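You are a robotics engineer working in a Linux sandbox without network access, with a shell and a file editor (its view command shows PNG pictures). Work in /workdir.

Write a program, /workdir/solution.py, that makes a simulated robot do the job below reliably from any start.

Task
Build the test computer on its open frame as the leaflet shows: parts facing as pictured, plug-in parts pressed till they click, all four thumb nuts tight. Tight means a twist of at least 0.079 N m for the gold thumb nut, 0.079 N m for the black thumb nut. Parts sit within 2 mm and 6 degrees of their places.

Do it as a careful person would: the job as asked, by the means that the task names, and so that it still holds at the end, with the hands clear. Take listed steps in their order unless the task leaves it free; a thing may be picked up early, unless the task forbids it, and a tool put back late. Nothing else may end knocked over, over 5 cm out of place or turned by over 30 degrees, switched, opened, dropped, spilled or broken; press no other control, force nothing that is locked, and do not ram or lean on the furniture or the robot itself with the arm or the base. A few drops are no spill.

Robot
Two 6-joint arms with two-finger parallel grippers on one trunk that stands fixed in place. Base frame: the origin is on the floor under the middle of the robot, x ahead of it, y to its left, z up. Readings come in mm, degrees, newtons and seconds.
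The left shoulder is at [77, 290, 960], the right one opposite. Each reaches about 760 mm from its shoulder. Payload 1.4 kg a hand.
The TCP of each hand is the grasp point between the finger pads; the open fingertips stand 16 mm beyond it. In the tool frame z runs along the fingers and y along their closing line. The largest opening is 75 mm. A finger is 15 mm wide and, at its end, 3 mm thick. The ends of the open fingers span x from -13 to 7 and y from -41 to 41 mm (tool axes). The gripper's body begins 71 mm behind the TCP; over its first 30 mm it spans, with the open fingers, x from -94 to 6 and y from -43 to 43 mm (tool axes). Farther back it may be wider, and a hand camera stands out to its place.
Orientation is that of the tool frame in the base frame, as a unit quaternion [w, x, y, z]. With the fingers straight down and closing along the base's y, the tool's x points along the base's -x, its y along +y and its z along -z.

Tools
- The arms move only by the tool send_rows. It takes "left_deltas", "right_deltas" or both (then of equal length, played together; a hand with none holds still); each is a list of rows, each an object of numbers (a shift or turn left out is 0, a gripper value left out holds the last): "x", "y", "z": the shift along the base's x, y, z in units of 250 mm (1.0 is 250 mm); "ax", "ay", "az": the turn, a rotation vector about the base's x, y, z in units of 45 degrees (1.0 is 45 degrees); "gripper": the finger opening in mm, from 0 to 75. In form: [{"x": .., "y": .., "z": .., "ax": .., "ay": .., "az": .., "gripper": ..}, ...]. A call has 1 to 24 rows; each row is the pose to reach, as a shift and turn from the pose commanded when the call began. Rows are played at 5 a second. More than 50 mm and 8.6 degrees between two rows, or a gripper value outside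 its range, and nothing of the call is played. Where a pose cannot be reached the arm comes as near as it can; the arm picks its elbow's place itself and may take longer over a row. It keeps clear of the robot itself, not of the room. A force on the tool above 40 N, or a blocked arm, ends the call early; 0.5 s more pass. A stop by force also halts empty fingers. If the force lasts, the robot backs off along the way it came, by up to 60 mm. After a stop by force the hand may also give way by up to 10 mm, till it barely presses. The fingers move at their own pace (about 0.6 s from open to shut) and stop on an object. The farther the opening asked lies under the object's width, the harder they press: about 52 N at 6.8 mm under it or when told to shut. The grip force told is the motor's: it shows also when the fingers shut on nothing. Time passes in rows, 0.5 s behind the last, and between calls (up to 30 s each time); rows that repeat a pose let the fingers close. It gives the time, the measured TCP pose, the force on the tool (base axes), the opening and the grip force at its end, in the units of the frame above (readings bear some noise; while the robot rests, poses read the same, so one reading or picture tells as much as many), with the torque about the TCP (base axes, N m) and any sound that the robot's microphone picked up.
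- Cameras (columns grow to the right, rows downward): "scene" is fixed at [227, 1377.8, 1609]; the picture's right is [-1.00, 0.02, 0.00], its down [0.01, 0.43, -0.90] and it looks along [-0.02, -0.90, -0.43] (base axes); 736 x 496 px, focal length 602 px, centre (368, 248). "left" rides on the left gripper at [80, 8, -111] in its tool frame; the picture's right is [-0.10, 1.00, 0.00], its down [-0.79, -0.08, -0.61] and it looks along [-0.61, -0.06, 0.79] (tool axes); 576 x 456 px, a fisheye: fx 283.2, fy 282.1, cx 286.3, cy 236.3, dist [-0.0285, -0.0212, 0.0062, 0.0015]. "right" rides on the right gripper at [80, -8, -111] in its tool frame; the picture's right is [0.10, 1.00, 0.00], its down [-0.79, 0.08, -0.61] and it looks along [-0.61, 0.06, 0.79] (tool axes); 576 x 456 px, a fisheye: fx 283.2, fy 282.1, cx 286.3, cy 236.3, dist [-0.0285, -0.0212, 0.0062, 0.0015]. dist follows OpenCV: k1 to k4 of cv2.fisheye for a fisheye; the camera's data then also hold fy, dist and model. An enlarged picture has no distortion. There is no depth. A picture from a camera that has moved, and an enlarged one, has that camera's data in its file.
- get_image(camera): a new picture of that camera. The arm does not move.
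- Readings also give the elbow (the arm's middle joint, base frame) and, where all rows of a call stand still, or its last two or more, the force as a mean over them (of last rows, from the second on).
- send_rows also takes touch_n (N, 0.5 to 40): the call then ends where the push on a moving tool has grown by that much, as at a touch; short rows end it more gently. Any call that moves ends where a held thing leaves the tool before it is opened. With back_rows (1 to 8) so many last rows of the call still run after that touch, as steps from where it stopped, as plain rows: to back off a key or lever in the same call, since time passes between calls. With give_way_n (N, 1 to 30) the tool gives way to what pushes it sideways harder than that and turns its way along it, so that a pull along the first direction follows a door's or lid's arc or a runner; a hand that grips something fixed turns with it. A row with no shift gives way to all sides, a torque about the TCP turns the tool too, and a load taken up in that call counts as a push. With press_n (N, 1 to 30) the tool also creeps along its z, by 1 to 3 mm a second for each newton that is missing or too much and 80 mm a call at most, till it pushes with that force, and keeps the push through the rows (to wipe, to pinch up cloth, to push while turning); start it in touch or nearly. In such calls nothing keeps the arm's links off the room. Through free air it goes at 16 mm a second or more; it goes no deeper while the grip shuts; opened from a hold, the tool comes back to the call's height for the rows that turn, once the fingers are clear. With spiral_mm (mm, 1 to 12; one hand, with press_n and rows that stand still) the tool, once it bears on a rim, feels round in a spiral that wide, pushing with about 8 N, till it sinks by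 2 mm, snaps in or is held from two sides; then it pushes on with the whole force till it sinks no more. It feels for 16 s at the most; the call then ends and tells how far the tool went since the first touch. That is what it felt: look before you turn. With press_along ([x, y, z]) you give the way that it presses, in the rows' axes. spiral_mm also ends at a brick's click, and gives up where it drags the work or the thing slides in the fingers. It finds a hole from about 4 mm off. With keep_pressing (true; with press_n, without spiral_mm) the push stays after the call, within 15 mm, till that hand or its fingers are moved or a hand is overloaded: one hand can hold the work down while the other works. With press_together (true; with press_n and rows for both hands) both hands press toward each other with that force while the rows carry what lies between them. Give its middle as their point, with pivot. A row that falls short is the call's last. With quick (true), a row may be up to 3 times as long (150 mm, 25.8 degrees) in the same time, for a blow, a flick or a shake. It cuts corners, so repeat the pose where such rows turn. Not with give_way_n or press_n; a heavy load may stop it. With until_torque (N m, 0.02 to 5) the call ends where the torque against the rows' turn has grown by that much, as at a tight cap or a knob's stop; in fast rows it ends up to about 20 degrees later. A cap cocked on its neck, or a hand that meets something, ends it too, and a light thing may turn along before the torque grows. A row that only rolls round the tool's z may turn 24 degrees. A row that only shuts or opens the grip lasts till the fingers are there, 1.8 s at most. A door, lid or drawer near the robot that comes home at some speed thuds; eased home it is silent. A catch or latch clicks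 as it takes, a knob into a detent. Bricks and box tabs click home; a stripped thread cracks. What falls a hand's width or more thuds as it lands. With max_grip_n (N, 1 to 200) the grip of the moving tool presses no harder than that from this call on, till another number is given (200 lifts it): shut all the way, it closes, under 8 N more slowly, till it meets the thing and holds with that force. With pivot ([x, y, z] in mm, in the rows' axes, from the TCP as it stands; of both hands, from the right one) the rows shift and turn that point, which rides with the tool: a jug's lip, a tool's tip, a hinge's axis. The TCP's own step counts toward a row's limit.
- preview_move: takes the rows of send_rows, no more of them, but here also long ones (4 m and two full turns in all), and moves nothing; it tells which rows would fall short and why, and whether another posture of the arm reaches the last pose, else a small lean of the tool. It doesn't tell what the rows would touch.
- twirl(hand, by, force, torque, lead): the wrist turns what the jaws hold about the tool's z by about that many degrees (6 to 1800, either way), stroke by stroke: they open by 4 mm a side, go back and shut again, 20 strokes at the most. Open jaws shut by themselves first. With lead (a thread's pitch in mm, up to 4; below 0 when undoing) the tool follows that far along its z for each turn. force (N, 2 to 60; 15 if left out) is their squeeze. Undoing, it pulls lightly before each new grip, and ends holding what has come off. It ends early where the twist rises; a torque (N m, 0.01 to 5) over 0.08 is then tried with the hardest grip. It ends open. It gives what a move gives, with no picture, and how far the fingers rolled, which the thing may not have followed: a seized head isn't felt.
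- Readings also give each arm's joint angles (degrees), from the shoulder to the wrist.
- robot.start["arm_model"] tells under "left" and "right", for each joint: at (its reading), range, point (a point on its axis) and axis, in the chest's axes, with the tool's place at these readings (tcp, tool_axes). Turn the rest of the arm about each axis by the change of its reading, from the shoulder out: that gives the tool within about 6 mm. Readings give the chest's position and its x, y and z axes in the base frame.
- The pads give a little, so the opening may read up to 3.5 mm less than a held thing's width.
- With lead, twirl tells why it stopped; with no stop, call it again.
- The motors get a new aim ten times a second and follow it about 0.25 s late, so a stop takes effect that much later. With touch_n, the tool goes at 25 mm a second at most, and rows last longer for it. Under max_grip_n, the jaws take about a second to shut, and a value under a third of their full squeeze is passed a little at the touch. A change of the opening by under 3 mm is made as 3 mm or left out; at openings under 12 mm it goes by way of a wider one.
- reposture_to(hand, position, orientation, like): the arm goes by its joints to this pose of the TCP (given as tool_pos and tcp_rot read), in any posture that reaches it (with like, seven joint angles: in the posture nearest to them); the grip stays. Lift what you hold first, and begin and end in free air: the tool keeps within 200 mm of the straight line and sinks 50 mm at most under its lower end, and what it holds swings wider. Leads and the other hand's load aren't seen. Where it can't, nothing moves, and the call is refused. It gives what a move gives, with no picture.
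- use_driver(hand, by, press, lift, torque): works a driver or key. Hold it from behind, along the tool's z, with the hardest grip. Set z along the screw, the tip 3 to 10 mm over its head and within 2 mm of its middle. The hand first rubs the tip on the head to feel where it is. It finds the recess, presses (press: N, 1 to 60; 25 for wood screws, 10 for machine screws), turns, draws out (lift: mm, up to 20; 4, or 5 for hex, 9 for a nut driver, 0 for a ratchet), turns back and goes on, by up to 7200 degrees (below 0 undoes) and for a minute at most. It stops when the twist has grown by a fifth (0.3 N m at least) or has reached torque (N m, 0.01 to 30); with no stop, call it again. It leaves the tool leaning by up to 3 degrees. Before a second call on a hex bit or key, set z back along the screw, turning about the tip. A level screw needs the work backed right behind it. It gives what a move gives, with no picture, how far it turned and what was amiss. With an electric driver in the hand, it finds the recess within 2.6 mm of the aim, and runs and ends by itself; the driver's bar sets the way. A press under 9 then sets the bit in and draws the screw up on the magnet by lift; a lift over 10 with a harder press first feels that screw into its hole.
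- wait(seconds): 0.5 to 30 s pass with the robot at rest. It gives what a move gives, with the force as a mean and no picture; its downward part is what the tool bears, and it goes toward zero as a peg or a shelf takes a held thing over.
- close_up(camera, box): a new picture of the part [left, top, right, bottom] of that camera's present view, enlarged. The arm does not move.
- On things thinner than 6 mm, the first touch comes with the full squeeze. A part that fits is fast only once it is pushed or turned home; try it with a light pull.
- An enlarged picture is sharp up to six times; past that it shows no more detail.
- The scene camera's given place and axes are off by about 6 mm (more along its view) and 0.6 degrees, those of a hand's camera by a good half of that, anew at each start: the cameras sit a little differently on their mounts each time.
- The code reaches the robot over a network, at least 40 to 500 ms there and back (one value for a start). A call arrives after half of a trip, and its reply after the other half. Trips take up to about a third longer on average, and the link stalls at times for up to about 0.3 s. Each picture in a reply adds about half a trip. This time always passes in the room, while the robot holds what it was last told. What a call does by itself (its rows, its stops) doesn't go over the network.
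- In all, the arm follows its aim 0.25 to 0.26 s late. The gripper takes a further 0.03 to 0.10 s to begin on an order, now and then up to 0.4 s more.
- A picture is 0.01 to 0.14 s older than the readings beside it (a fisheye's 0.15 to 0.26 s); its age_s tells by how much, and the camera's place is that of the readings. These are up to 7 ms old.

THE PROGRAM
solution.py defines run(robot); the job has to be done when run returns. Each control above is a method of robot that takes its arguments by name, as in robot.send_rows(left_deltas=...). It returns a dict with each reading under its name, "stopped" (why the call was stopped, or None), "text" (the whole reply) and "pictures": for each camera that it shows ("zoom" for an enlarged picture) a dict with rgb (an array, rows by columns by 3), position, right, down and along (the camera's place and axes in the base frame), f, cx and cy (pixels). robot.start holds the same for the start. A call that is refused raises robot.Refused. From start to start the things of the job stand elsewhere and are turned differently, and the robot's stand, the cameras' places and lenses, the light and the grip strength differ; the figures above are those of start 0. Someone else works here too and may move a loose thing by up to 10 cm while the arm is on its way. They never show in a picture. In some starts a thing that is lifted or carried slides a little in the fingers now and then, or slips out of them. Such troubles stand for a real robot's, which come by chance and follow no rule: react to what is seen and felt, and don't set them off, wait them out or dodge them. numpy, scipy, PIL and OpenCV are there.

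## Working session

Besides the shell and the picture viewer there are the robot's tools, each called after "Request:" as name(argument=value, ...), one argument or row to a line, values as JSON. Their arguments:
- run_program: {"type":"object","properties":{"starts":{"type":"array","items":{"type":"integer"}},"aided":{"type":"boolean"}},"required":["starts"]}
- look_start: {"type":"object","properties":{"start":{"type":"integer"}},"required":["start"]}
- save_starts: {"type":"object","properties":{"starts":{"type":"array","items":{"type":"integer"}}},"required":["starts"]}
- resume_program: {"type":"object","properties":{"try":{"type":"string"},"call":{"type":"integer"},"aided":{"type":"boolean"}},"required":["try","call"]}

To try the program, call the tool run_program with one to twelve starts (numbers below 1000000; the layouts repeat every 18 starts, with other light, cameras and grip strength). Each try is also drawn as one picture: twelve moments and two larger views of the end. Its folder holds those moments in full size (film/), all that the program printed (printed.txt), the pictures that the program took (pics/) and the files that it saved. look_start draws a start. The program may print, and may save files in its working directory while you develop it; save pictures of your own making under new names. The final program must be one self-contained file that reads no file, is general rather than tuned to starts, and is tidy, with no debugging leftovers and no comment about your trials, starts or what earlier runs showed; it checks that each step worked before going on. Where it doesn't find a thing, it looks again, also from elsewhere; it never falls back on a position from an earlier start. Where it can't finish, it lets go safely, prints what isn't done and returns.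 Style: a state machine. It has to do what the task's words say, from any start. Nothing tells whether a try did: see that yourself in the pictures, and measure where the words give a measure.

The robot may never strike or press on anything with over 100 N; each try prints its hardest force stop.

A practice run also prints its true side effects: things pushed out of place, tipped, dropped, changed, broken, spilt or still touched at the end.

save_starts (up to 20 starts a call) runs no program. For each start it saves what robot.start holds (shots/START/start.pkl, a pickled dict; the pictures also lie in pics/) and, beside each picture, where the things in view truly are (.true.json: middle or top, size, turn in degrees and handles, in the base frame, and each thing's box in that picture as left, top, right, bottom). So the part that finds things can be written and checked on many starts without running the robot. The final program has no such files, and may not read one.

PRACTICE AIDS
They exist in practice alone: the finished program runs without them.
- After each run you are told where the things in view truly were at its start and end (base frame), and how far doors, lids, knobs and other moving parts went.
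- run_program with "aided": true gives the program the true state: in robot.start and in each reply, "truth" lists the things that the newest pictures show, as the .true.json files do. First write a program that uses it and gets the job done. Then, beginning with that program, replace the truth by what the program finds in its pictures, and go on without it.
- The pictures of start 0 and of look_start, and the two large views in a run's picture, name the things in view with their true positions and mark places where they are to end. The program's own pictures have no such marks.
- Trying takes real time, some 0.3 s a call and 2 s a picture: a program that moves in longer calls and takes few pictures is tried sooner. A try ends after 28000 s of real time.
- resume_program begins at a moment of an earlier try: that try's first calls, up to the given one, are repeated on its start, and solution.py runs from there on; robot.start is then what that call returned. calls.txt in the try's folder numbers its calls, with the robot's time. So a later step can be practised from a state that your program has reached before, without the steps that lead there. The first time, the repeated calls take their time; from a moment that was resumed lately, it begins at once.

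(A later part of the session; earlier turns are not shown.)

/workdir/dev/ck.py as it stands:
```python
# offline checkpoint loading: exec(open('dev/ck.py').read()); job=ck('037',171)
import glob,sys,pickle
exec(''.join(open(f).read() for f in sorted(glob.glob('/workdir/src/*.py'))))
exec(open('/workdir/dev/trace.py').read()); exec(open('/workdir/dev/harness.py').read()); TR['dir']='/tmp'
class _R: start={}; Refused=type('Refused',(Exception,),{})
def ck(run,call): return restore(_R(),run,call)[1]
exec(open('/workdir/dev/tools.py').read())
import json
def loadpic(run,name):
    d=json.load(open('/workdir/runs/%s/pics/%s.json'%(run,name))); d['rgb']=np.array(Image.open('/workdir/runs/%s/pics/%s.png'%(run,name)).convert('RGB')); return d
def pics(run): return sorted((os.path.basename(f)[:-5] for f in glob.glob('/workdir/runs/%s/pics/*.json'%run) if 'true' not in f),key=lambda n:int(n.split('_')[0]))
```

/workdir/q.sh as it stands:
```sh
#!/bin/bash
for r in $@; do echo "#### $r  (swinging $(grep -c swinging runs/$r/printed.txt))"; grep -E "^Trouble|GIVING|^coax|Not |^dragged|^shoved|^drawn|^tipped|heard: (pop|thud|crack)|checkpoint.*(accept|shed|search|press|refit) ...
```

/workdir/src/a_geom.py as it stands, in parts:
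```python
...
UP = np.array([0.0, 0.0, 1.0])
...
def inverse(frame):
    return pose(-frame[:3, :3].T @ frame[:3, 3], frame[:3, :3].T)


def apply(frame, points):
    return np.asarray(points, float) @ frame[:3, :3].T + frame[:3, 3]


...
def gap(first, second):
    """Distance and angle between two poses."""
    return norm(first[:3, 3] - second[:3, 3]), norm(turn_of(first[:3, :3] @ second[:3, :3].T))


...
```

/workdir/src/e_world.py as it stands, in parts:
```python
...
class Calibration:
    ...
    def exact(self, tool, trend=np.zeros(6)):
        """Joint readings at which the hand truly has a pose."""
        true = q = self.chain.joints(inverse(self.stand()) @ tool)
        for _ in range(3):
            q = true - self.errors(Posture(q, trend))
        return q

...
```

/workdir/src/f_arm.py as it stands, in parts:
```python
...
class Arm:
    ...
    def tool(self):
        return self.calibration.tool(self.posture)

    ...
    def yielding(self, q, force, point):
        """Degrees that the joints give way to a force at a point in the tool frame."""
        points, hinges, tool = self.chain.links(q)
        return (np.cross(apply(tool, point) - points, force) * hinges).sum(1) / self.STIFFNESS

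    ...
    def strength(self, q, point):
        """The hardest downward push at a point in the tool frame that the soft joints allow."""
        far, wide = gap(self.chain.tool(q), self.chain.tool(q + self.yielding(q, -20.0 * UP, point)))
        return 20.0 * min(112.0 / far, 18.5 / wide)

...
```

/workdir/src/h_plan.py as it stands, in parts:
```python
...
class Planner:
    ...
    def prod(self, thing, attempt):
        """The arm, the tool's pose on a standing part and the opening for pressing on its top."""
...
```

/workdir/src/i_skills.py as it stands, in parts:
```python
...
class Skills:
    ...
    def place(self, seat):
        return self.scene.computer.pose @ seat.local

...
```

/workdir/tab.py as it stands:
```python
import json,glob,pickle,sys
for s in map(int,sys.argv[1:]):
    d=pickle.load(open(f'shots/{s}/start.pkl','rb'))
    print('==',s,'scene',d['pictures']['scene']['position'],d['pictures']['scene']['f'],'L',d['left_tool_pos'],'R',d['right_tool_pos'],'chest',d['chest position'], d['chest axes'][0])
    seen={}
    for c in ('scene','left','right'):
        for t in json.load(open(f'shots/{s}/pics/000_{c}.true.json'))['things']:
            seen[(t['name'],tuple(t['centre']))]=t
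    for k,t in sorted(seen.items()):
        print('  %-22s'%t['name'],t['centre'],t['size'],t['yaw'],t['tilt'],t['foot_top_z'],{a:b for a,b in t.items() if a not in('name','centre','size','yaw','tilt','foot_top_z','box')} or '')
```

Request:
run_program(
  starts=[63,69],
)

```text
start 63: the program ran to its end; ended at 2041 s after 847 calls; force stops 0; side effects: none; picture: runs/056_start63/film.png
truly, at the start (base frame, mm): open test frame middle [605.0, 68.0, 756.0], turned -170.0 degrees; bare mainboard middle [613.0, 293.0, 776.0], turned -90.0 degrees; desktop processor middle [465.0, 355.0, 758.0], turned -90.0 degrees; contact frame middle [477.0, 257.0, 759.0], turned -90.0 degrees; gold thumb nut middle [412.0, 437.0, 747.0], turned -103.0 degrees; black thumb nut middle [565.0, 429.0, 747.0], turned 11.0 degrees; purple memory module middle [449.0, -210.0, 760.0], turned -90.0 degrees; gold thumb nut middle [408.0, -77.0, 747.0], turned -28.0 degrees; black thumb nut middle [402.0, -146.0, 747.0], turned 163.0 degrees; purple memory module middle [490.0, -210.0, 760.0], turned -90.0 degrees; chipset heat sink middle [431.0, -5.0, 749.0], turned -138.0 degrees; start button module middle [423.0, 52.0, 748.0], turned 74.0 degrees; plug-in power module middle [470.0, -327.0, 763.0], turned -90.0 degrees; tower cooler middle [705.0, -130.0, 770.0], turned 50.0 degrees; cooler fan middle [712.0, -278.0, 756.0], turned -9.0 degrees; slim graphics card middle [615.0, -330.0, 783.0], turned -90.0 degrees
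truly, at the end (base frame, mm): open test frame middle [496.0, 74.0, 756.0], turned 176.0 degrees; bare mainboard middle [516.0, 72.0, 777.0], turned 176.0 degrees; desktop processor middle [503.0, 57.0, 768.0], turned 176.0 degrees; contact frame middle [503.0, 57.0, 772.0], turned 176.0 degrees; black thumb nut middle [565.0, 429.0, 747.0], turned 11.0 degrees; purple memory module middle [449.0, -210.0, 760.0], turned -90.0 degrees; gold thumb nut middle [408.0, -77.0, 747.0], turned -28.0 degrees; black thumb nut middle [402.0, -146.0, 747.0], turned 163.0 degrees; purple memory module middle [490.0, -210.0, 760.0], turned -90.0 degrees; chipset heat sink middle [449.0, 426.0, 749.0], turned 90.0 degrees; start button module middle [493.0, 426.0, 750.0], turned -180.0 degrees; plug-in power module middle [470.0, -327.0, 763.0], turned -90.0 degrees; tower cooler middle [504.0, 72.0, 824.0], turned 176.0 degrees; cooler fan middle [712.0, -278.0, 756.0], turned -9.0 degrees; slim graphics card middle [602.0, 50.0, 804.0], turned 175.0 degrees; test drive middle [595.0, -273.0, 794.0], turned -90.0 degrees
36 meas card          ok  q0.48 s0.60 c0.39 n531 su1.7 tw[ 3.8  0.5 -1.  -0.8  5.9  0. ] @[581.8  55.2 765.8]
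inspect [ 0.04 -0.13] 1.82 3.81
== checkpoint 804 press card t=1926 real=3130
237 meas frame         ok  q0.63 s0.63 c0.63 n183 su1.2 tw[-0.   0.7 -0.1  0.1 -0.   0.1] @[487.3  79.5 740.3]
238 meas card          ok  q0.53 s0.58 c0.49 n571 su1.3 tw[ 0.   0.3 -0.7 -0.1  0.1  0.1] @[581.8  55.6 765.1]
press 14 10.25 3.39 [3.41 0.16 0.39] [-0.15 -0.9   0.62] [2.1 0.  3.4] 
press 21 10.25 3.84 [ 3.8  -0.61 -0.35] [-0.23 -1.3   0.44] [ 1.7 -1.4  4.7] 
   #814 send_rows [] stopped in row 12 (left hand): the arm was blocked (hand on something outside); the commanded pose is now the measured one []
== checkpoint 817 check card t=1963 real=3193
239 meas frame         ok  q0.61 s0.61 c0.61 n191 su1.4 tw[-0.7 -0.5  0.1 -0.   0.  -0.1] @[486.5  78.1 740.4]
240 meas card          ok  q0.50 s0.60 c0.41 n534 su1.7 tw[ 3.8  0.5 -1.1 -0.8  5.9  0. ] @[581.7  55.3 765.7]
inspect [ 0.01 -0.14] 1.72 3.68
== checkpoint 819 press card t=1964 real=3198
241 meas frame         ok  q0.62 s0.64 c0.60 n180 su2.0 tw[ 0.6  1.1 -0.   0.1 -0.1  0.1] @[487.9  79.8 740.3]
242 meas card          ok  q0.52 s0.57 c0.47 n572 su1.8 tw[ 0.1  0.5 -0.9 -0.2  0.2  0.1] @[581.7  55.8 764.9]
press 14 10.27 2.62 [2.63 0.01 0.07] [-0.08 -0.98  0.53] [1.5 0.8 4.4] 
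press 21 10.27 1.96 [ 1.92 -0.66  0.27] [-0.14 -1.03  0.36] [ 1.2 -1.4  4.8] 
   #829 send_rows [] stopped in row 11 (left hand): the arm was blocked (hand on something outside); the commanded pose is now the measured one []
== checkpoint 832 check card t=2001 real=3261
243 meas frame         ok  q0.61 s0.60 c0.61 n193 su1.7 tw[-0.8 -0.7  0.2 -0.1  0.  -0. ] @[486.4  77.9 740.6]
244 meas card          ok  q0.50 s0.60 c0.41 n531 su1.7 tw[ 4.   0.3 -1.1 -0.7  6.  -0. ] @[581.7  55.2 765.7]
inspect [ 0.13 -0.02] 1.75 3.64
== checkpoint 834 press card t=2003 real=3265
245 meas frame         ok  q0.62 s0.64 c0.60 n177 su1.7 tw[ 0.5  0.9 -0.1  0.1 -0.1  0.1] @[487.7  79.7 740.2]
246 meas card          ok  q0.52 s0.59 c0.45 n571 su1.5 tw[-0.   0.4 -0.7 -0.1  0.2  0.1] @[581.6  55.7 765.1]
press 14 10.29 2.31 [2.34 0.33 0.1 ] [-0.25 -1.11  0.64] [ 2.6 -1.1  4.4] 
press 21 10.29 3.76 [ 3.72 -0.64 -0.84] [-0.13 -1.19  0.43] [ 2.4 -0.3  4.1] 
   #844 send_rows [] stopped in row 14 (left hand): the arm was blocked (hand on something outside); the commanded pose is now the measured one []
== checkpoint 847 check card t=2040 real=3332
!!!! TIME CAP

start 69: the program ran to its end; ended at 2613 s after 1076 calls; force stops 0; side effects: none; picture: runs/056_start69/film.png
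truly, at the start (base frame, mm): open test frame middle [565.0, 42.0, 756.0], turned -83.0 degrees; bare mainboard middle [565.0, 295.0, 776.0], turned -90.0 degrees; desktop processor middle [415.0, 355.0, 758.0], turned -90.0 degrees; contact frame middle [415.0, 260.0, 759.0], turned -90.0 degrees; gold thumb nut middle [390.0, 88.0, 747.0], turned 122.0 degrees; black thumb nut middle [410.0, 138.0, 747.0], turned 46.0 degrees; purple memory module middle [399.0, -210.0, 760.0], turned -90.0 degrees; gold thumb nut middle [350.0, 191.0, 747.0], turned 159.0 degrees; black thumb nut middle [555.0, -111.0, 747.0], turned -166.0 degrees; purple memory module middle [440.0, -210.0, 760.0], turned -90.0 degrees; chipset heat sink middle [406.0, 24.0, 749.0], turned 64.0 degrees; start button module middle [680.0, -193.0, 748.0], turned 33.0 degrees; plug-in power module middle [420.0, -327.0, 763.0], turned -90.0 degrees; tower cooler middle [599.0, -180.0, 797.0], turned -90.0 degrees; cooler fan middle [791.0, -180.0, 752.0], turned -145.0 degrees; slim graphics card middle [565.0, -330.0, 783.0], turned -90.0 degrees
truly, at the end (base frame, mm): open test frame middle [416.0, 42.0, 756.0], turned -83.0 degrees; bare mainboard middle [414.0, 62.0, 777.0], turned -83.0 degrees; desktop processor middle [432.0, 51.0, 768.0], turned -83.0 degrees; contact frame middle [432.0, 52.0, 772.0], turned -84.0 degrees; purple memory module middle [399.0, -210.0, 760.0], turned -90.0 degrees; black thumb nut middle [562.0, -113.0, 747.0], turned 178.0 degrees; purple memory module middle [440.0, -210.0, 760.0], turned -90.0 degrees; start button module middle [365.0, -63.0, 762.0], turned 96.0 degrees; plug-in power module middle [420.0, -327.0, 763.0], turned -90.0 degrees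; tower cooler middle [416.0, 50.0, 824.0], turned -85.0 degrees; cooler fan middle [397.0, 49.0, 840.0], turned 95.0 degrees; slim graphics card middle [421.0, 150.0, 804.0], turned -83.0 degrees; test drive middle [545.0, -273.0, 794.0], turned -90.0 degrees; yellow power lead middle [578.0, -520.0, 743.0]; leaflet middle [803.0, 127.0, 873.0], turned -86.0 degrees; yellow power plug middle [671.0, -492.0, 745.0], turned -90.0 degrees
-4.02 -3.6  -3.76] [ 0.03  0.91 -0.08] [-6.   4.6 32.3] 
== checkpoint 1034 check card t=2514 real=3203
255 meas frame         ok  q0.63 s0.66 c0.60 n185 su2.1 tw[-0.9 -1.3  0.4 -0.1  0.1 -0.2] @[422.6  39.9 740.7]
256 meas card          ok  q0.54 s0.55 c0.53 n593 su2.0 tw[-2.   3.1 -2.  -5.  -2.6 -0. ] @[428.9 138.2 765.1]
inspect [-0.25 -0.02] 0.24 3.37
== checkpoint 1036 press card t=2516 real=3206
257 meas frame         ok  q0.60 s0.62 c0.59 n194 su1.9 tw[ 1.   0.6 -0.1  0.1 -0.1  0. ] @[424.8  41.8 740.2]
258 meas card          ok  q0.51 s0.56 c0.46 n576 su1.2 tw[-0.2  0.  -0.3 -0.3 -0.   0.1] @[428.8 138.1 765. ]
press 14 38.57 -4.87 [-2.91 -5.22  3.74] [-1.28  0.78 -0.09] [-2.3  0.4 14.7] 
press 21 38.57 -8.45 [-2.74 -8.8   2.73] [-2.01  0.65 -0.08] [-2.2  1.2 20.3] 
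press 27 38.57 -8.82 [-2.93 -9.2   2.25] [-2.1   0.89 -0.09] [-5.2  1.8 26.4] 
press 31 38.57 -8.72 [-3.92 -9.2  -1.2 ] [-1.89  1.3  -0.1 ] [-4.3  1.8 29.6] 
press 35 38.57 -8.3 [-6.1  -9.02 -3.11] [-1.75  1.64 -0.26] [-3.9  3.5 34.5] 
press 36 38.57 -9.06 [-6.48 -9.83 -3.04] [-1.62  1.24 -0.31] [-5.9  4.2 35.3] 
   #1053 send_rows [] stopped in row 10 (left hand): the arm was blocked (hand on something outside); the commanded pose is now the measured one []
== checkpoint 1056 check card t=2567 real=3295
259 meas frame         ok  q0.61 s0.65 c0.58 n204 su0.8 tw[-0.1  0.3 -0.1  0.1  0.1  0. ] @[423.5  41.6 740.1]
260 meas card          ok  q0.52 s0.57 c0.49 n623 su1.7 tw[-0.5  4.  -2.5 -6.  -0.6  0.4] @[429.2 138.4 764.7]
inspect [-0.07  0.34] 1.14 1.48
== checkpoint 1058 press card t=2568 real=3299
261 meas frame         ok  q0.63 s0.65 c0.62 n180 su1.3 tw[ 0.9 -0.3 -0.  -0.1 -0.1  0. ] @[424.7  40.8 740.3]
262 meas card          ok  q0.51 s0.57 c0.45 n565 su0.7 tw[-0.1 -0.1  0.  -0.2 -0.   0. ] @[429.3 138.2 764.9]
press 14 38.41 -1.42 [-0.54 -1.49  1.53] [-0.45  0.37  0.04] [-1.3  1.6 13. ] 
press 21 38.41 -0.45 [-0.99 -0.57  1.  ] [-0.38  0.45  0.09] [-2.6  2.3 21.5] 
press 27 38.41 -0.47 [-1.98 -0.69  0.59] [-0.45  0.2   0.1 ] [-4.   3.5 26.8] 
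press 31 38.41 -0.21 [-2.66 -0.5  -1.9 ] [-0.16  0.7  -0.07] [-4.6  3.4 29.3] 
press 35 38.41 0.88 [-4.44  0.4  -4.63] [ 0.14  1.04 -0.07] [-6.6  3.8 34.1] 
press 36 38.41 -1.58 [-4.28 -2.06 -4.32] [ 0.1   0.79 -0.28] [-4.7  4.1 34. ] 
   #1073 send_rows [] stopped in row 11 (left hand): the arm was blocked (hand on something outside); the commanded pose is now the measured one []
== checkpoint 1076 check card t=2613 real=3382
!!!! TIME CAP
```

```bash
cd /workdir; ./q.sh 056_start63 056_start69 | cut -c1-330; awk '/checkpoint.* deliver card/{f=1} f' runs/056_start69/printed.txt | grep -v "swinging\|meas frame" | cut -c1-170 | head -120
```

```text
#### 056_start63  (swinging 16)
  drawn [-62.79 -16.82   0.  ] [-61.8  -14.11   2.57] (63.3870603541434, 0.9040385771256477) [ 9.5  4.1 -4.1] 8.3
  drawn [-24.75  24.75   0.  ] [-26.61  26.09   1.16] (37.19155239747865, 0.5073992902436885) [ 6.7 -7.4 -7.1] 8.1
  drawn [-50.   0.   0.] [-54.66   5.64   1.02] (54.70818024771775, 1.8483499657517493) [ 9.9  1.  -7. ] 8.4
182 accept mainboard t=326; 205 accept processor t=374; 234 accept contact frame t=433; 276 press cooler t=551; 291 accept cooler t=591; 359 press card t=764; 376 press card t=810; 391 press card t=849; 406 press card t=888; 422 press card t=932; 437 press card t=971; 
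  Trouble in 'check': the card does not sit right
537 press card t=1225; 555 press card t=1281; 570 press card t=1320; 586 press card t=1359; 602 press card t=1403; 617 press card t=1441; 
  Trouble in 'check': the card does not sit right
  Trouble in 'pick': the fingers do not get round the card
  Trouble in 'hand_over': the right arm was stopped: out of reach
757 press card t=1802; 774 press card t=1848; 789 press card t=1886; 804 press card t=1926; 819 press card t=1964; 834 press card t=2003; 
  !!!! TIME CAP

#### 056_start69  (swinging 45)
  drawn [-62.79  16.82   0.  ] [-62.34  26.7   -0.66] (67.58999641456717, 1.968437156960955) [ 9.8 -0.2 -6.2] 8.4
  drawn [-65.   0.   0.] [-65.1    0.17   1.64] (65.05213710242246, 1.2996911302240162) [10.   2.1 -5.8] 8.1
  drawn [-48.3  -12.94   0.  ] [-74.3  -24.73  -0.  ] (77.02747688787417, 6.301805673296086) [  5.8  -3.1 -10.5] 8.6
201 accept mainboard t=428; 224 accept processor t=481; 246 accept contact frame t=530; 271 press cooler t=602; 287 accept cooler t=642; 
  coax fan drag right -30.88 20.0 [-35.83 -70.83   0.  ] [ 765.   -250.    751.47]
  coax fan drag right -17.85 20.0 [-19.94 -28.18   0.  ] [ 805.   -205.    749.36]
  dragged [-19.94 -28.18   0.  ] [-15.21 -29.34  -0.77] [2.3 1.2 3.9]
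  coax fan drag right -31.67 20.0 [-18.79 -39.11   0.  ] [ 775.   -245.    749.41]
  dragged [-18.79 -39.11   0.  ] [-21.69 -35.73  -7.86] [3.8 2.6 2.1]
  coax fan drag right -32.08 20.0 [-20.2  -37.65   0.  ] [ 770.   -260.    748.85]
  dragged [-20.2  -37.65   0.  ] [-24.08 -30.45  -8.72] [2.7 3.6 2.6]
  coax fan drag right -32.6 20.0 [-18.22 -40.91   0.  ] [ 770.   -265.    748.84]
  dragged [-18.22 -40.91   0.  ] [-21.8  -32.9   -8.84] [1.4 2.8 3.2]
  coax fan drag right -33.17 20.0 [-22.29 -39.67   0.  ] [ 765.   -265.    748.79]
  dragged [-22.29 -39.67   0.  ] [-22.31 -43.81  -0.95] [0.6 1.8 4.4]
  coax fan drag right -16.66 0.0 [-19.8 -42.2   0. ] [ 750. -300.  749.]
  dragged [-19.8 -42.2   0. ] [-14.95 -39.08  19.25] [-3.6  1.2  5.9]
  coax fan drag right -24.57 20.0 [-13.97 -12.95   0.  ] [ 765.   -295.    748.81]
  dragged [-13.97 -12.95   0.  ] [-12.04 -13.61  -1.04] [2.6 2.  4.3]
  coax fan drag right -12.32 0.0 [-19.71 -26.73   0.  ] [ 750.   -320.    748.75]
  dragged [-19.71 -26.73   0.  ] [-21.02 -29.59  -0.45] [2.5 1.1 5.3]
  coax fan drag right -22.48 20.0 [-13.39 -19.22   0.  ] [ 740.   -340.    748.53]
  dragged [-13.39 -19.22   0.  ] [-16.69 -26.8   -0.41] [1.6 0.3 3.7]
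  coax fan drag right -34.89 20.0 [-39.48 -63.68   0.  ] [ 705.   -405.    748.69]
  dragged [-39.48 -63.68   0.  ] [-44.27 -51.62  -8.03] [2.5 3.1 5.1]
(1 searches) 
  coax fan drag right -38.66 20.0 [-32.54 -59.48   0.  ] [ 705.   -405.    750.91]
  dragged [-32.54 -59.48   0.  ] [-37.9  -69.51  -8.67] [0.3 1.6 2.5]
  coax fan drag right -41.32 20.0 [-45.99 -14.27   0.  ] [ 670.   -420.    750.73]
  dragged [-45.99 -14.27   0.  ] [-48.1  -11.97  -7.79] [3.8 2.1 2.7]
  coax fan drag right -41.34 20.0 [-47.02 -13.04   0.  ] [ 670.   -420.    750.51]
  dragged [-47.02 -13.04   0.  ] [-52.31 -17.97  -8.53] [ 2.2 -0.8  4.3]
  coax fan drag right -54.13 0.0 [-124.29   -5.1     0.  ] [ 560.  -420.   750.5]
  dragged [-124.29   -5.1     0.  ] [-124.56   -4.3     1.05] [2.4 0.  5.6]
  coax fan drag right -62.32 54.0 [-121.64    2.55    0.  ] [ 440.   -420.    750.94]
  dragged [-121.64    2.55    0.  ] [-122.22    0.24    0.97] [ 2.9 -0.1  4.5]
  coax fan tip_up right 9.01 0.0 None [ 441.79 -360.67  744.  ]
  tipped [-1.23 -5.51  0.62] [1.5 0.6 5.3]
559 press fan t=1356; 578 press fan t=1411; 596 press fan t=1453; 615 press fan t=1498; 635 press fan t=1542; 654 press fan t=1584; 
  Not sure: the fan is down in its socket, but no click was heard
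673 accept fan t=1625; 
  coax button drag right -36.14 0.0 [-9.4  39.38  0.  ] [ 674.29 -151.13  747.95]
(1 searches) 
  coax button drag right -27.99 0.0 [-2.96 40.4   0.  ] [ 680.95 -160.42  747.99]
  dragged [-2.96 40.4   0.  ] [26.32 13.25 31.69] [-4.8 -5.2 12.2]
(1 searches) 
  Trouble in 'search': the right arm was stopped: stopped in row 24 (right hand): the arm was blocked
(1 searches) 
  coax button drag right -39.42 0.0 [ 2.03 61.53  0.  ] [ 673.02 -167.91  747.98]
  dragged [ 2.03 61.53  0.  ] [ 2.97 72.48 -0.59] [ 0.9 -0.8  4.8]
  coax button drag right -33.53 0.0 [-27.56  56.56   0.  ] [ 659.36 -108.91  748.07]
  dragged [-27.56  56.56   0.  ] [-31.82  65.1  -12.92] [-1.5 -1.8  1.3]
(2 searches) 
  coax button drag right -38.43 0.0 [-30.91  40.61   0.  ] [644.15 -94.7  750.78]
  dragged [-30.91  40.61   0.  ] [-49.41  56.99 -16.4 ] [ 0.4 -0.4  1.4]
(1 searches) 
  coax button drag right -45.37 0.0 [-68.67  12.38   0.  ] [ 590.6  -105.53  747.98]
  dragged [-68.67  12.38   0.  ] [-67.39  12.3   -1.3 ] [ 2.5 -0.2  3.6]
  coax button drag right -43.33 0.0 [-43.65  10.66   0.  ] [555.91 -95.51 747.84]
  dragged [-43.65  10.66   0.  ] [-44.18  11.25  -0.6 ] [ 0.9 -0.3  2.7]
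  coax button drag right -44.99 0.0 [-47.99  -5.24   0.  ] [ 512.34 -100.29  747.65]
  dragged [-47.99  -5.24   0.  ] [-60.65 -11.36 -14.51] [1.8 1.1 0.2]
(3 searches) 
  Trouble in 'pick': the fingers do not get round the button
  Trouble in 'pick': the fingers do not get round the button
  Trouble in 'pick': the fingers do not get round the button
953 accept button t=2307; 985 press card t=2386; 1004 press card t=2437; 1017 press card t=2465; 1036 press card t=2516; 1058 press card t=2568; 
  !!!! TIME CAP

== checkpoint 962 deliver card t=2331 real=2896
witness [ -9.84  16.97 106.23  58.73  63.51 -81.82]
230 meas card          ok  q0.58 s0.59 c0.56 n421 su1.2 tw[-0.3 -0.4 -0.5 -0.4  1.  -0. ] @[427.2 136.7 788.3]
232 meas card          ok  q0.53 s0.53 c0.53 n713 su1.0 tw[-0.3 -0.6  0.5 -0.1 -0.7 -0. ] @[427.6 136.  788.7]
234 meas card          ok  q0.60 s0.61 c0.59 n373 su0.8 tw[ 0.2 -0.   0.1  0.1 -0.1 -0. ] @[428.1 136.8 776. ]
236 meas card          ok  q0.50 s0.48 c0.51 n659 su0.8 tw[ 0.5 -0.2 -0.6 -0.2  0.1  0. ] @[428.5 136.5 775.5]
hover [-0.27 -1.99] 12.17 12.34 [-0.02  0.24 -0.35  0.   -0.04 -0.17]
hover [-0.39 -0.26] 14.0 14.24 [-0.11  0.12  0.18 -0.35 -0.27 -0.13]
lower [-0.11  0.05] [7.01 7.13] [ 0.9 -0.6 -0.9] 
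lower [0.53 0.52] [2.42 2.9 ] [-0.9  0.   1.5] 
bear 6.0 [-0.6   0.73] [1.43 1.63] [ 0.  -0.1  5. ] 
bear 12.0 [-2.47 -0.71] [-1.26 -0.74] [-0.8 -1.3  9. ] 
bear 17.26 [-5.51 -2.51] [-4.19 -3.14] [-0.9 -2.7 14.8] 
witness None
238 meas card          ok  q0.58 s0.54 c0.62 n374 su1.1 tw[ 0.2  0.1  0.1  0.1  0.3 -0.1] @[427.7 138.5 764.4]
240 meas card          ok  q0.46 s0.43 c0.49 n588 su1.2 tw[ 0.1 -0.2  1.1  0.  -1.2 -0.1] @[428.5 138.3 765.6]
in touch [-0.02 -0.55] [1.31 3.18]
== checkpoint 982 check card t=2384 real=2993
242 meas card          ok  q0.49 s0.54 c0.45 n618 su2.1 tw[-1.1  3.8 -1.5 -6.1 -2.3 -0.1] @[428.8 138.3 765.7]
244 meas card          ok  q0.52 s0.56 c0.49 n633 su1.0 tw[ 0.1 -0.2 -0.1 -0.1  0.3  0. ] @[428.5 138.1 765.7]
inspect [ 0.01 -0.37] 1.44 3.64
== checkpoint 985 press card t=2386 real=3000
246 meas card          ok  q0.50 s0.58 c0.43 n578 su1.2 tw[-0.2 -0.1 -0.4 -0.1  0.   0.1] @[428.4 138.2 765.6]
press 14 38.39 -5.14 [ 0.76 -5.08  3.71] [-1.22  0.17 -0.15] [-2.1  0.7 13.9] 
press 21 38.39 -5.23 [ 0.56 -5.2   1.36] [-0.92  0.19  0.1 ] [-2.   4.3 19.2] 
press 27 38.39 -4.25 [-0.12 -4.29  0.65] [-0.76  0.2   0.11] [-3.1  3.9 27. ] 
press 31 38.39 -4.21 [-0.5  -4.29 -0.24] [-0.75  0.2   0.04] [-2.4  5.1 29.5] 
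press 35 38.39 -2.97 [-2.47 -3.27 -4.12] [-0.46  0.7  -0.05] [-3.1  4.5 32.9] 
press 36 38.39 -3.96 [-2.22 -4.23 -3.88] [-0.11  0.58 -0.26] [-4.1  5.1 31.7] 
== checkpoint 1002 check card t=2435 real=3070
248 meas card          ok  q0.55 s0.57 c0.53 n594 su2.2 tw[-2.3  3.2 -1.9 -5.2 -3.1  0.2] @[428.5 138.3 765.2]
inspect [-0.11 -0.31] 0.04 3.89
== checkpoint 1004 press card t=2437 real=3073
250 meas card          ok  q0.51 s0.57 c0.46 n581 su1.2 tw[ 0.  -0.  -0.3 -0.2  0.   0.1] @[428.7 138.3 765.1]
press 14 38.64 -9.02 [-1.74 -9.27  3.65] [-2.09  0.81  0.06] [-1.5  0.8 13.7] 
== checkpoint 1015 check card t=2463 real=3107
252 meas card          ok  q0.55 s0.57 c0.53 n593 su2.1 tw[-2.1  3.3 -1.8 -5.3 -2.6 -0. ] @[428.6 138.2 765.3]
inspect [-0.31 -0.07] 0.45 3.64
== checkpoint 1017 press card t=2465 real=3110
254 meas card          ok  q0.50 s0.57 c0.43 n578 su0.9 tw[-0.  -0.1 -0.2 -0.1 -0.1  0.1] @[428.8 138.2 765.2]
press 14 38.4 -2.03 [-0.88 -2.14  2.11] [-0.37  0.62  0.11] [-0.2  1.5 14.1] 
press 21 38.4 -1.95 [-1.73 -2.15  0.96] [-0.44  0.53 -0.03] [-3.5  1.4 19.5] 
press 27 38.4 -1.72 [-2.12 -1.96  0.57] [-0.36  0.46 -0.02] [-3.8  3.  25.7] 
press 31 38.4 -1.22 [-3.11 -1.58 -1.47] [-0.13  0.56 -0.02] [-4.5  4.2 30.6] 
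press 35 38.4 -0.91 [-3.99 -1.36 -3.76] [-0.07  0.8  -0.02] [-5.5  4.1 32.4] 
press 36 38.4 -2.63 [-4.73 -3.17 -4.02] [ 0.5   0.93 -0.23] [-4.8  3.2 33.4] 
press 39 38.4 -2.28 [-5.05 -2.85 -4.5 ] [ 0.58  0.87 -0.07] [-6.2  3.2 32.7] 
press 38 38.4 -3.14 [-4.02 -3.6  -3.76] [ 0.03  0.91 -0.08] [-6.   4.6 32.3] 
== checkpoint 1034 check card t=2514 real=3203
256 meas card          ok  q0.54 s0.55 c0.53 n593 su2.0 tw[-2.   3.1 -2.  -5.  -2.6 -0. ] @[428.9 138.2 765.1]
inspect [-0.25 -0.02] 0.24 3.37
== checkpoint 1036 press card t=2516 real=3206
258 meas card          ok  q0.51 s0.56 c0.46 n576 su1.2 tw[-0.2  0.  -0.3 -0.3 -0.   0.1] @[428.8 138.1 765. ]
press 14 38.57 -4.87 [-2.91 -5.22  3.74] [-1.28  0.78 -0.09] [-2.3  0.4 14.7] 
press 21 38.57 -8.45 [-2.74 -8.8   2.73] [-2.01  0.65 -0.08] [-2.2  1.2 20.3] 
press 27 38.57 -8.82 [-2.93 -9.2   2.25] [-2.1   0.89 -0.09] [-5.2  1.8 26.4] 
press 31 38.57 -8.72 [-3.92 -9.2  -1.2 ] [-1.89  1.3  -0.1 ] [-4.3  1.8 29.6] 
press 35 38.57 -8.3 [-6.1  -9.02 -3.11] [-1.75  1.64 -0.26] [-3.9  3.5 34.5] 
press 36 38.57 -9.06 [-6.48 -9.83 -3.04] [-1.62  1.24 -0.31] [-5.9  4.2 35.3] 
   #1053 send_rows [] stopped in row 10 (left hand): the arm was blocked (hand on something outside); the commanded pose is now the measured one []
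== checkpoint 1056 check card t=2567 real=3295
260 meas card          ok  q0.52 s0.57 c0.49 n623 su1.7 tw[-0.5  4.  -2.5 -6.  -0.6  0.4] @[429.2 138.4 764.7]
inspect [-0.07  0.34] 1.14 1.48
== checkpoint 1058 press card t=2568 real=3299
262 meas card          ok  q0.51 s0.57 c0.45 n565 su0.7 tw[-0.1 -0.1  0.  -0.2 -0.   0. ] @[429.3 138.2 764.9]
press 14 38.41 -1.42 [-0.54 -1.49  1.53] [-0.45  0.37  0.04] [-1.3  1.6 13. ] 
press 21 38.41 -0.45 [-0.99 -0.57  1.  ] [-0.38  0.45  0.09] [-2.6  2.3 21.5] 
press 27 38.41 -0.47 [-1.98 -0.69  0.59] [-0.45  0.2   0.1 ] [-4.   3.5 26.8] 
press 31 38.41 -0.21 [-2.66 -0.5  -1.9 ] [-0.16  0.7  -0.07] [-4.6  3.4 29.3] 
press 35 38.41 0.88 [-4.44  0.4  -4.63] [ 0.14  1.04 -0.07] [-6.6  3.8 34.1] 
press 36 38.41 -1.58 [-4.28 -2.06 -4.32] [ 0.1   0.79 -0.28] [-4.7  4.1 34. ] 
   #1073 send_rows [] stopped in row 11 (left hand): the arm was blocked (hand on something outside); the commanded pose is now the measured one []
== checkpoint 1076 check card t=2613 real=3382
!!!! TIME CAP
```

View /workdir/runs/056_start69/film.png

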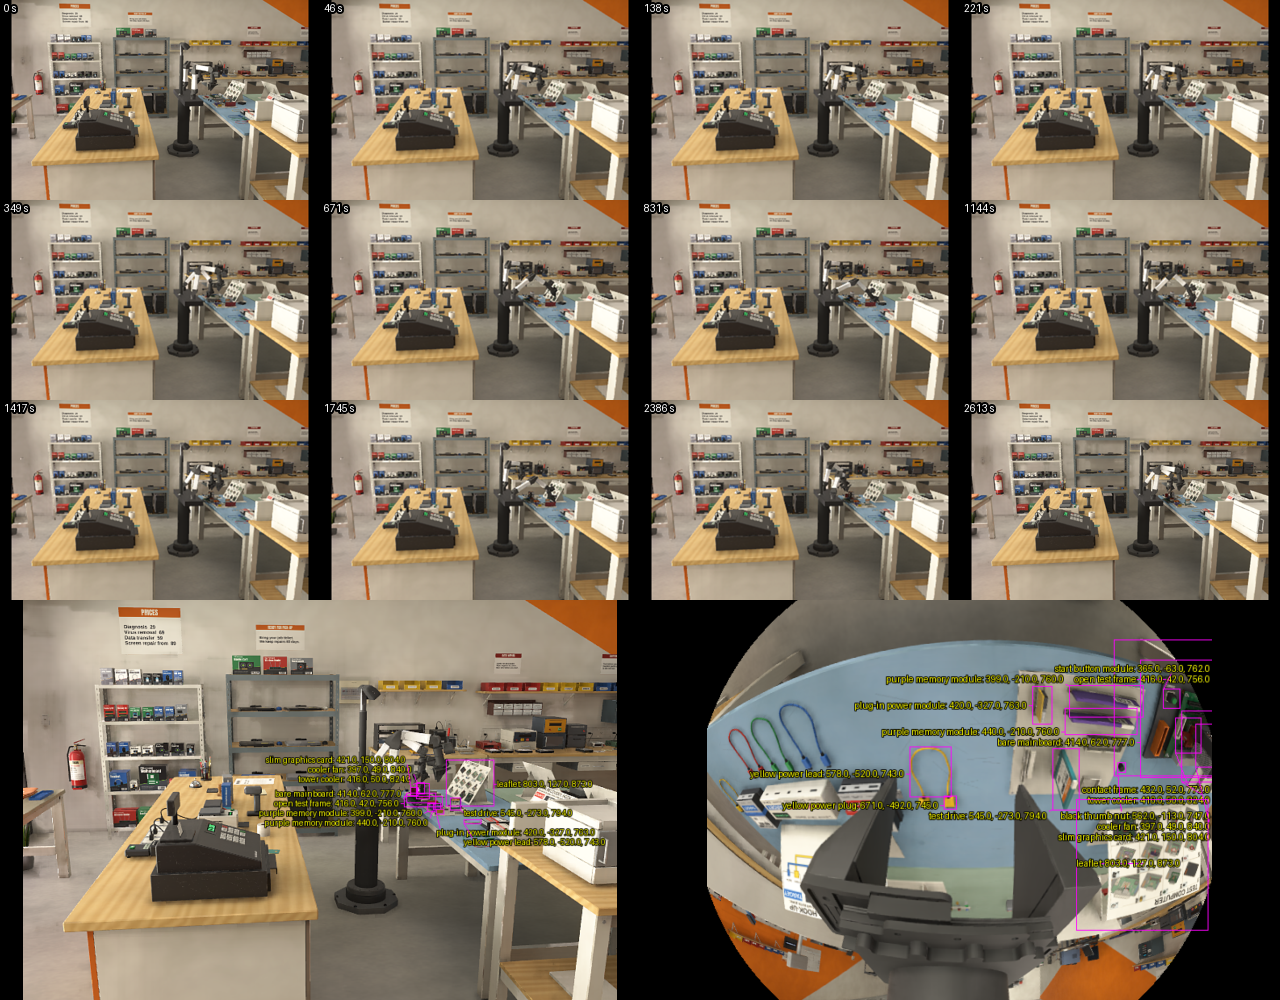

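```bash
cd /workdir && grep -n "blocked" runs/056_start63/printed.txt | cut -c1-110 | head -30; grep -A1 "^press 27\|^press 21" runs/056_start63/printed.txt | grep "^press" | head -8; cat > /tmp/t.py <<'EOF'
exec(open('/workdir/dev/ck.py').read())
np.set_printoptions(precision=1,suppress=True)
for run,call,fs in (('056_start63',359,(21,27,35)),('056_start69',1036,(36,39)),('055_start45',658,(20,26,30)),('055_start52',1127,(31,))):
    job=ck(run,call); th=job.thing; seat=job.goal
    arm,touch,op=job.planner.prod(th,seat.presses)
    up=job.skills.place(seat)@touch; tips=apply(inverse(touch),th.kind.crown); q=arm.calibration.exact(up)
    print(run,arm.side,'open',op,'q',q,'z',up[:3,2],'y',up[:3,1],'strength',arm.strength(q,tips))
    for f in fs:
        d=arm.yielding(q,-f*UP,tips); print('  ',f,'dq',d,'torque',d*arm.STIFFNESS/1000,'gap',gap(arm.chain.tool(q),arm.chain.tool(q+d)))
EOF
OMP_NUM_THREADS=1 python3 /tmp/t.py; grep -rh "blocked" runs/044*/printed.txt | head -20 | cut -c1-200
```

```text
344:   #371 send_rows [] stopped in row 11 (left hand): the arm was blocked (hand on something outside); the c
354:   #386 send_rows [] stopped in row 12 (left hand): the arm was blocked (hand on something outside); the c
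364:   #401 send_rows [] stopped in row 12 (left hand): the arm was blocked (hand on something outside); the c
375:   #417 send_rows [] stopped in row 10 (left hand): the arm was blocked (hand on something outside); the c
385:   #432 send_rows [] stopped in row 11 (left hand): the arm was blocked (hand on something outside); the c
396:   #448 send_rows [] stopped in row 10 (left hand): the arm was blocked (hand on something outside); the c
476:   #550 send_rows [] stopped in row 10 (left hand): the arm was blocked (hand on something outside); the c
486:   #565 send_rows [] stopped in row 15 (left hand): the arm was blocked (hand on something outside); the c
497:   #581 send_rows [] stopped in row 13 (left hand): the arm was blocked (hand on something outside); the c
508:   #597 send_rows [] stopped in row 10 (left hand): the arm was blocked (hand on something outside); the c
518:   #612 send_rows [] stopped in row 11 (left hand): the arm was blocked (hand on something outside); the c
529:   #628 send_rows [] stopped in row 10 (left hand): the arm was blocked (hand on something outside); the c
636:   #769 send_rows [] stopped in row 12 (left hand): the arm was blocked (hand on something outside); the c
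646:   #784 send_rows [] stopped in row 11 (left hand): the arm was blocked (hand on something outside); the c
656:   #799 send_rows [] stopped in row 14 (left hand): the arm was blocked (hand on something outside); the c
666:   #814 send_rows [] stopped in row 12 (left hand): the arm was blocked (hand on something outside); the c
676:   #829 send_rows [] stopped in row 11 (left hand): the arm was blocked (hand on something outside); the c
686:   #844 send_rows [] stopped in row 14 (left hand): the arm was blocked (hand on something outside); the c
press 21 19.36 -1.51 [-1.2   1.61 -2.53] [ 0.85  0.69 -0.04] [-1.5  1.  12. ] 
press 27 19.36 -1.14 [-1.21  1.24 -3.26] [0.83 0.37 0.06] [-1.1  0.5 11.9] heard: snap
press 21 10.3 2.32 [ 2.38  0.64 -1.21] [ 0.05 -0.73  0.58] [2.5 0.2 3.9] 
press 21 10.25 3.11 [ 3.05 -0.73 -0.87] [-0.17 -0.69  0.57] [ 0.9 -0.2  4.2] 
press 21 10.33 2.09 [ 2.05 -0.52 -0.61] [ 0.06 -0.89  0.45] [ 1.5 -0.1  5.8] 
press 21 10.21 2.69 [ 2.62 -0.85 -0.4 ] [-0.11 -0.72  0.47] [ 0.7 -0.4  4.2] 
press 27 10.21 2.68 [ 2.51 -2.11 -0.02] [-0.13 -0.74  0.47] [3.3 0.5 4.5] 
press 21 10.23 4.06 [ 4.03 -0.52 -0.49] [-0.1  -1.19  0.67] [ 1.7 -0.5  4. ] 
056_start63 left open 0.0 q [ 23.9  48.5  73.5  27.8  98.9 106.3] z [ 0.5 -0.  -0.9] y [-0.9  0.1 -0.5] strength 12.228664739872528
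   21 dq [ 0.   8.7  5.7 16.8  1.5 -2.8] torque [ 0.  12.1  8.   2.9  0.3 -0.5] gap (183.46425064159789, 31.77095960803132)
   27 dq [ 0.  11.2  7.3 21.6  2.  -3.6] torque [ 0.  15.6 10.2  3.8  0.3 -0.6] gap (230.34652823099674, 40.85824579841437)
   35 dq [ 0.  14.5  9.5 28.   2.5 -4.6] torque [ 0.  20.2 13.3  4.9  0.4 -0.8] gap (288.1985871637407, 52.97974788410095)
056_start69 left open 50.11999999999999 q [ 26.2  40.6  81.2  63.2  87.9 -55.2] z [-0. -0. -1.] y [ 1.   0.1 -0. ] strength 45.19693105651
   36 dq [ 0.   9.4  5.  -9.8 -6.1 -0.8] torque [ 0.  13.1  6.9 -1.7 -1.1 -0.1] gap (88.7412059705251, 7.622072581027282)
   39 dq [  0.   10.2   5.4 -10.6  -6.6  -0.9] torque [ 0.  14.2  7.5 -1.8 -1.2 -0.2] gap (96.03140344013225, 8.254571688002471)
055_start45 left open 46.55 q [14.7 53.6 64.8 60.1 89.4 99.1] z [-0.  0. -1.] y [-1.   0.1  0. ] strength 25.738460462163108
   20 dq [ 0.   6.7  3.7  1.6  5.2 -0.1] torque [ 0.   9.4  5.2  0.3  0.9 -0. ] gap (87.02929234220974, 13.087861382241565)
   26 dq [ 0.   8.8  4.8  2.   6.8 -0.2] torque [ 0.  12.2  6.7  0.4  1.2 -0. ] gap (112.2758959867675, 17.012776971444342)
   30 dq [ 0.  10.1  5.5  2.3  7.9 -0.2] torque [ 0.  14.1  7.7  0.4  1.4 -0. ] gap (128.85960627361567, 19.628437457139636)
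055_start52 right open 50.11999999999999 q [ 40.   64.   37.2  77.4  88.8 -44.5] z [-0.  0. -1.] y [-1.  0.  0.] strength 31.4011630448744
   31 dq [ 0.  10.3  5.  -4.5 -4.8  0. ] torque [ 0.  14.4  7.  -0.8 -0.8  0. ] gap (110.39154592689283, 11.885932180151112)
   #13 send_rows [] stopped in row 6 (left hand): the arm was blocked (hand on something outside); the commanded pose is now the measured one []
push 38 F [0.4 1.7 1.6] lag [  0.   11.5   5.1 -13.9  -0.1   0.2] gap [107.3   2.7] [ -27.   10. -104.] tip [438.5 149.7 739.4] stopped in row 6 (left hand): the arm was blocked (hand on something out
   #34 send_rows [] stopped in row 4 (left hand): the arm was blocked (hand on something outside); the commanded pose is now the measured one []
push 38 F [-1.1  1.2  4.5] lag [-0.1 11.6  6.3  2.7 -0.4 -0. ] gap [137.8  20.6] [-101.   40.  -85.] tip [451.  144.1 739.6] stopped in row 4 (left hand): the arm was blocked (hand on something outsid
   #48 send_rows [] stopped in row 6 (left hand): the arm was blocked (hand on something outside); the commanded pose is now the measured one []
push 38 F [-0.5  0.   0.7] lag [ -0.   11.4   3.6 -21.6  -0.2   0. ] gap [115.7   6.6] [  12.   -5. -115.] tip [421.3 147.4 743. ] stopped in row 6 (left hand): the arm was blocked (hand on something 
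   #62 send_rows [] stopped in row 4 (left hand): the arm was blocked (hand on something outside); the commanded pose is now the measured one []
push 38 F [0.1 0.8 4. ] lag [ -0.1  12.    5.4  -3.1 -10.9  -0.3] gap [130.4  17.9] [-86.   9. -98.] tip [455.5 148.1 737.3] stopped in row 4 (left hand): the arm was blocked (hand on something outsid
```

```bash
cd /workdir && python3 tab.py 4 | cut -c1-110; grep -l "push 38\|'push'" dev/*.py; grep -h "^push" runs/044*/printed.txt | cut -c1-120 | head -40; sed -n 50,70p src/g_sight.py
```

```text
== 4 scene [-1046.2  1571.2  1651.6] 592.0 L [297.0, 405.7, 956.6] R [280.8, -179.8, 1021.2] chest [-0.1, 0.1,
  bare mainboard         [515.0, 295.0, 776.0] [170.0, 170.0, 32.0] -90.0 0 [760.0, 792.0] 
  black thumb nut        [300.0, -47.0, 747.0] [14.0, 14.0, 15.0] -15.0 0 [740.0, 755.0] 
  black thumb nut        [309.0, 239.0, 747.0] [14.0, 14.0, 15.0] 68.0 0 [740.0, 755.0] 
  chipset heat sink      [324.0, -89.0, 749.0] [20.0, 20.0, 18.0] 57.0 0 [740.0, 758.0] 
  contact frame          [371.0, 266.0, 759.0] [102.0, 54.0, 7.0] -92.0 0 [756.0, 763.0] 
  cooler fan             [335.0, -436.0, 752.0] [80.0, 25.0, 80.0] 166.0 90 [740.0, 765.0] 
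  desktop processor      [365.0, 355.0, 758.0] [40.0, 40.0, 5.0] -90.0 0 [756.0, 761.0] 
  gold thumb nut         [316.0, 162.0, 747.0] [14.0, 14.0, 15.0] -166.0 0 [740.0, 755.0] 
  open test frame        [456.0, 22.0, 756.0] [238.0, 198.0, 33.0] -89.0 0 [740.0, 773.0] 
  plug-in power module   [370.0, -327.0, 763.0] [9.0, 50.0, 38.0] -90.0 0 [744.0, 782.0] 
  purple memory module   [349.0, -210.0, 760.0] [133.0, 7.0, 33.0] -90.0 3 [744.0, 777.0] 
  purple memory module   [390.0, -210.0, 760.0] [133.0, 7.0, 33.0] -90.0 3 [744.0, 777.0] 
  slim graphics card     [515.0, -330.0, 783.0] [19.0, 144.0, 78.0] -90.0 0 [744.0, 822.0] 
  start button module    [623.0, 2.0, 748.0] [16.0, 16.0, 21.0] 107.0 90 [740.0, 756.0] 
  test drive             [495.0, -273.0, 794.0] [7.0, 70.0, 100.0] -90.0 0 [744.0, 844.0] 
  tower cooler           [547.0, -393.0, 769.0] [87.0, 68.0, 106.0] 98.0 118 [712.0, 826.0] 
dev/x_push.py
dev/x_push2.py
push 6 F [-0.6 -0.4  5.8] lag [ 0.1  1.5  0.9 -1.5 -0.   0.1] gap [15.4  1. ] [ -5.   1. -15.] tip [450.1 145.2 739.2] N
push 14 F [-0.5 -0.2 12.5] lag [ 0.   3.9  1.7 -3.4 -0.  -0.1] gap [36.7  2.2] [-11.   4. -35.] tip [450.  145.3 737.9] 
push 20 F [ 1.1 -0.4 20.5] lag [-0.   5.7  2.5 -4.9 -0.   0.1] gap [53.4  3.2] [-17.   7. -50.] tip [449.8 145.4 737. ] 
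push 25 F [-1.1  0.9 24.2] lag [-0.   6.9  3.6 -6.7 -0.1 -0. ] gap [67.2  3.7] [-22.   9. -63.] tip [449.5 145.5 736.4] 
push 29 F [-0.8  0.1 29.8] lag [-0.1  8.2  3.8 -7.7 -0.2 -0. ] gap [77.9  4.3] [-26.  10. -73.] tip [449.1 145.4 735.8] 
push 32 F [ 0.1 -0.6 31.5] lag [ 0.   8.8  3.9 -8.5 -0.   0. ] gap [83.1  4.2] [-27.  11. -78.] tip [446.4 146.1 733.1] 
push 35 F [ 0.6 -0.4 33.5] lag [-0.   9.5  4.4 -9.7 -0.1 -0. ] gap [90.2  4.2] [-29.  12. -85.] tip [445.  146.5 730.2] 
push 38 F [0.4 1.7 1.6] lag [  0.   11.5   5.1 -13.9  -0.1   0.2] gap [107.3   2.7] [ -27.   10. -104.] tip [438.5 149.7
push 6 F [1.5 0.  5.6] lag [ 0.1  1.5  1.1  0.4  0.  -0.1] gap [20.8  3. ] [-14.   5. -14.] tip [450.1 145.  739.6] None
push 14 F [-0.5 -0.1 13.5] lag [-0.1  3.9  2.1  1.5 -0.1  0.1] gap [48.3  7.4] [-33.  13. -32.] tip [449.2 145.2 738.2] 
push 20 F [-0.2 -0.7 21.8] lag [-0.   5.8  2.9  2.  -0.   0.1] gap [69.7 10.7] [-49.  20. -46.] tip [448.6 145.2 737.8] 
push 25 F [ 0.7 -0.4 23.9] lag [-0.   7.   3.5  2.4 -0.2 -0. ] gap [84.2 12.9] [-60.  24. -54.] tip [446.3 146.3 735.9] 
push 29 F [-0.1 -0.1 28.5] lag [-0.1  7.8  4.3  2.6 -0.2  0.1] gap [95.8 14.7] [-70.  28. -59.] tip [444.4 146.6 732.7] 
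push 32 F [ 0.   0.3 31.8] lag [ 0.   8.9  4.6  2.6 -0.3  0.1] gap [105.6  16.1] [-78.  30. -65.] tip [443.4 147.5 731. 
push 35 F [-0.2 -0.1 34.4] lag [ 0.   9.8  5.1  2.6 -0.3 -0. ] gap [116.   17.5] [-86.  33. -71.] tip [443.2 147.7 730.6
push 38 F [-1.1  1.2  4.5] lag [-0.1 11.6  6.3  2.7 -0.4 -0. ] gap [137.8  20.6] [-101.   40.  -85.] tip [451.  144.1 73
push 6 F [-1.   1.3  4.4] lag [ 0.   1.6  0.5 -2.4  0.   0. ] gap [15.7  0.3] [  1.  -0. -16.] tip [431.3 142.8 740.6] N
push 14 F [ 0.9 -1.2 13.9] lag [-0.   4.   1.1 -6.4  0.1 -0. ] gap [38.8  1.3] [  4.  -1. -39.] tip [431.5 142.4 739.6] 
push 20 F [-1.8 -0.1 19.5] lag [-0.   5.3  2.2 -9.7 -0.2 -0.1] gap [55.4  2.2] [  4.  -2. -55.] tip [431.7 142.8 738.8] 
push 25 F [-2.5  0.6 24.4] lag [ -0.1   6.8   2.6 -12.1  -0.   -0. ] gap [69.1  2.7] [  4.  -1. -69.] tip [431.4 142.3 7
push 29 F [ 0.1 -0.1 28. ] lag [  0.1   7.9   3.  -14.    0.1   0.1] gap [80.4  3.1] [  4.  -2. -80.] tip [431.5 142.4 7
push 32 F [-0.7  0.4 32.9] lag [ -0.    9.    2.9 -15.1  -0.1  -0. ] gap [88.3  3.2] [  3.  -2. -88.] tip [431.6 142.6 7
push 35 F [-2.3  0.2 33.8] lag [  0.    8.9   4.  -17.1  -0.1   0.1] gap [92.9  4.1] [  3.  -2. -93.] tip [430.1 143.7 7
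push 38 F [-0.5  0.   0.7] lag [ -0.   11.4   3.6 -21.6  -0.2   0. ] gap [115.7   6.6] [  12.   -5. -115.] tip [421.3 14
push 6 F [ 0.9 -0.4  6.8] lag [ 0.   1.6  0.9 -0.2 -1.3  0. ] gap [19.4  2.7] [-12.   2. -15.] tip [458.  144.  736.9] N
push 14 F [-0.2  0.7 13.8] lag [-0.   4.   2.  -0.5 -3.3 -0.1] gap [46.   6.4] [-29.   4. -36.] tip [457.  143.3 735.8] 
push 20 F [-0.6  0.1 19.7] lag [-0.   5.6  3.  -0.9 -4.9  0. ] gap [66.   9.1] [-42.   6. -50.] tip [456.6 143.3 734.8] 
push 25 F [-0.2  0.7 25. ] lag [-0.   7.3  3.  -0.8 -6.1 -0.1] gap [80.5 11.4] [-52.   7. -61.] tip [454.4 144.  733.3] 
push 29 F [ 0.2 -0.4 28.8] lag [-0.   8.   4.3 -1.6 -7.1 -0. ] gap [92.8 12.8] [-62.   9. -69.] tip [453.2 144.1 731.3] 
push 32 F [-1.3  0.7 30.8] lag [ 0.   9.   4.  -1.3 -7.8 -0.2] gap [99.9 14. ] [-67.   9. -74.] tip [451.4 144.9 728.2] 
push 35 F [-1.5  0.7 34.5] lag [-0.   9.9  5.  -2.3 -8.6 -0.3] gap [111.3  15.2] [-75.  10. -82.] tip [451.2 145.1 727.7
push 38 F [0.1 0.8 4. ] lag [ -0.1  12.    5.4  -3.1 -10.9  -0.3] gap [130.4  17.9] [-86.   9. -98.] tip [455.5 148.1 73
    """The bench and all that is on it, kept up to date from the hands' pictures."""

    def __init__(self, robot):
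        self.belief = Belief()
        self.arms = [Arm(robot, side, self.belief) for side in ("left", "right")]
        common = np.zeros((6, len(self.belief.covariance)))
        for arm in self.arms:
            common[:, arm.calibration.slot][:, Calibration.STAND] = lever(pose((500, 0, BENCH_TOP)), arm.chain.base).T
        self.belief.covariance += common.T @ variances((40, 40, 8, 0.7, 0.7, 2.5)) @ common
        self.kinds = catalogue()
        self.mat = mat_model()
        self.bench = Thing("bench", Kind(joined([(self.mat, pose()), *trays()]), MAT, 0.0), self.belief)
        stocks = [[(self.kinds[name].shape, stored) for name, stored, _ in STORED if name in names] for names in LANDMARKS]
        self.landmarks = [Thing("tray", Kind(joined([tray, *stock]), TRAY, 0.0), self.belief) for tray, stock in zip(trays(), stocks)]
        self.fingers = Thing("fingers", Kind(hand_shape(75.0), FINGER, 0.0), self.belief)
        self.things = [Thing(name, self.kinds[name], self.belief) for name in [entry[0] for entry in STORED] + LOOSE]
        self.computer = self.named("frame")[0]

    def named(self, name):
        return [thing for thing in self.things if thing.name == name]
```

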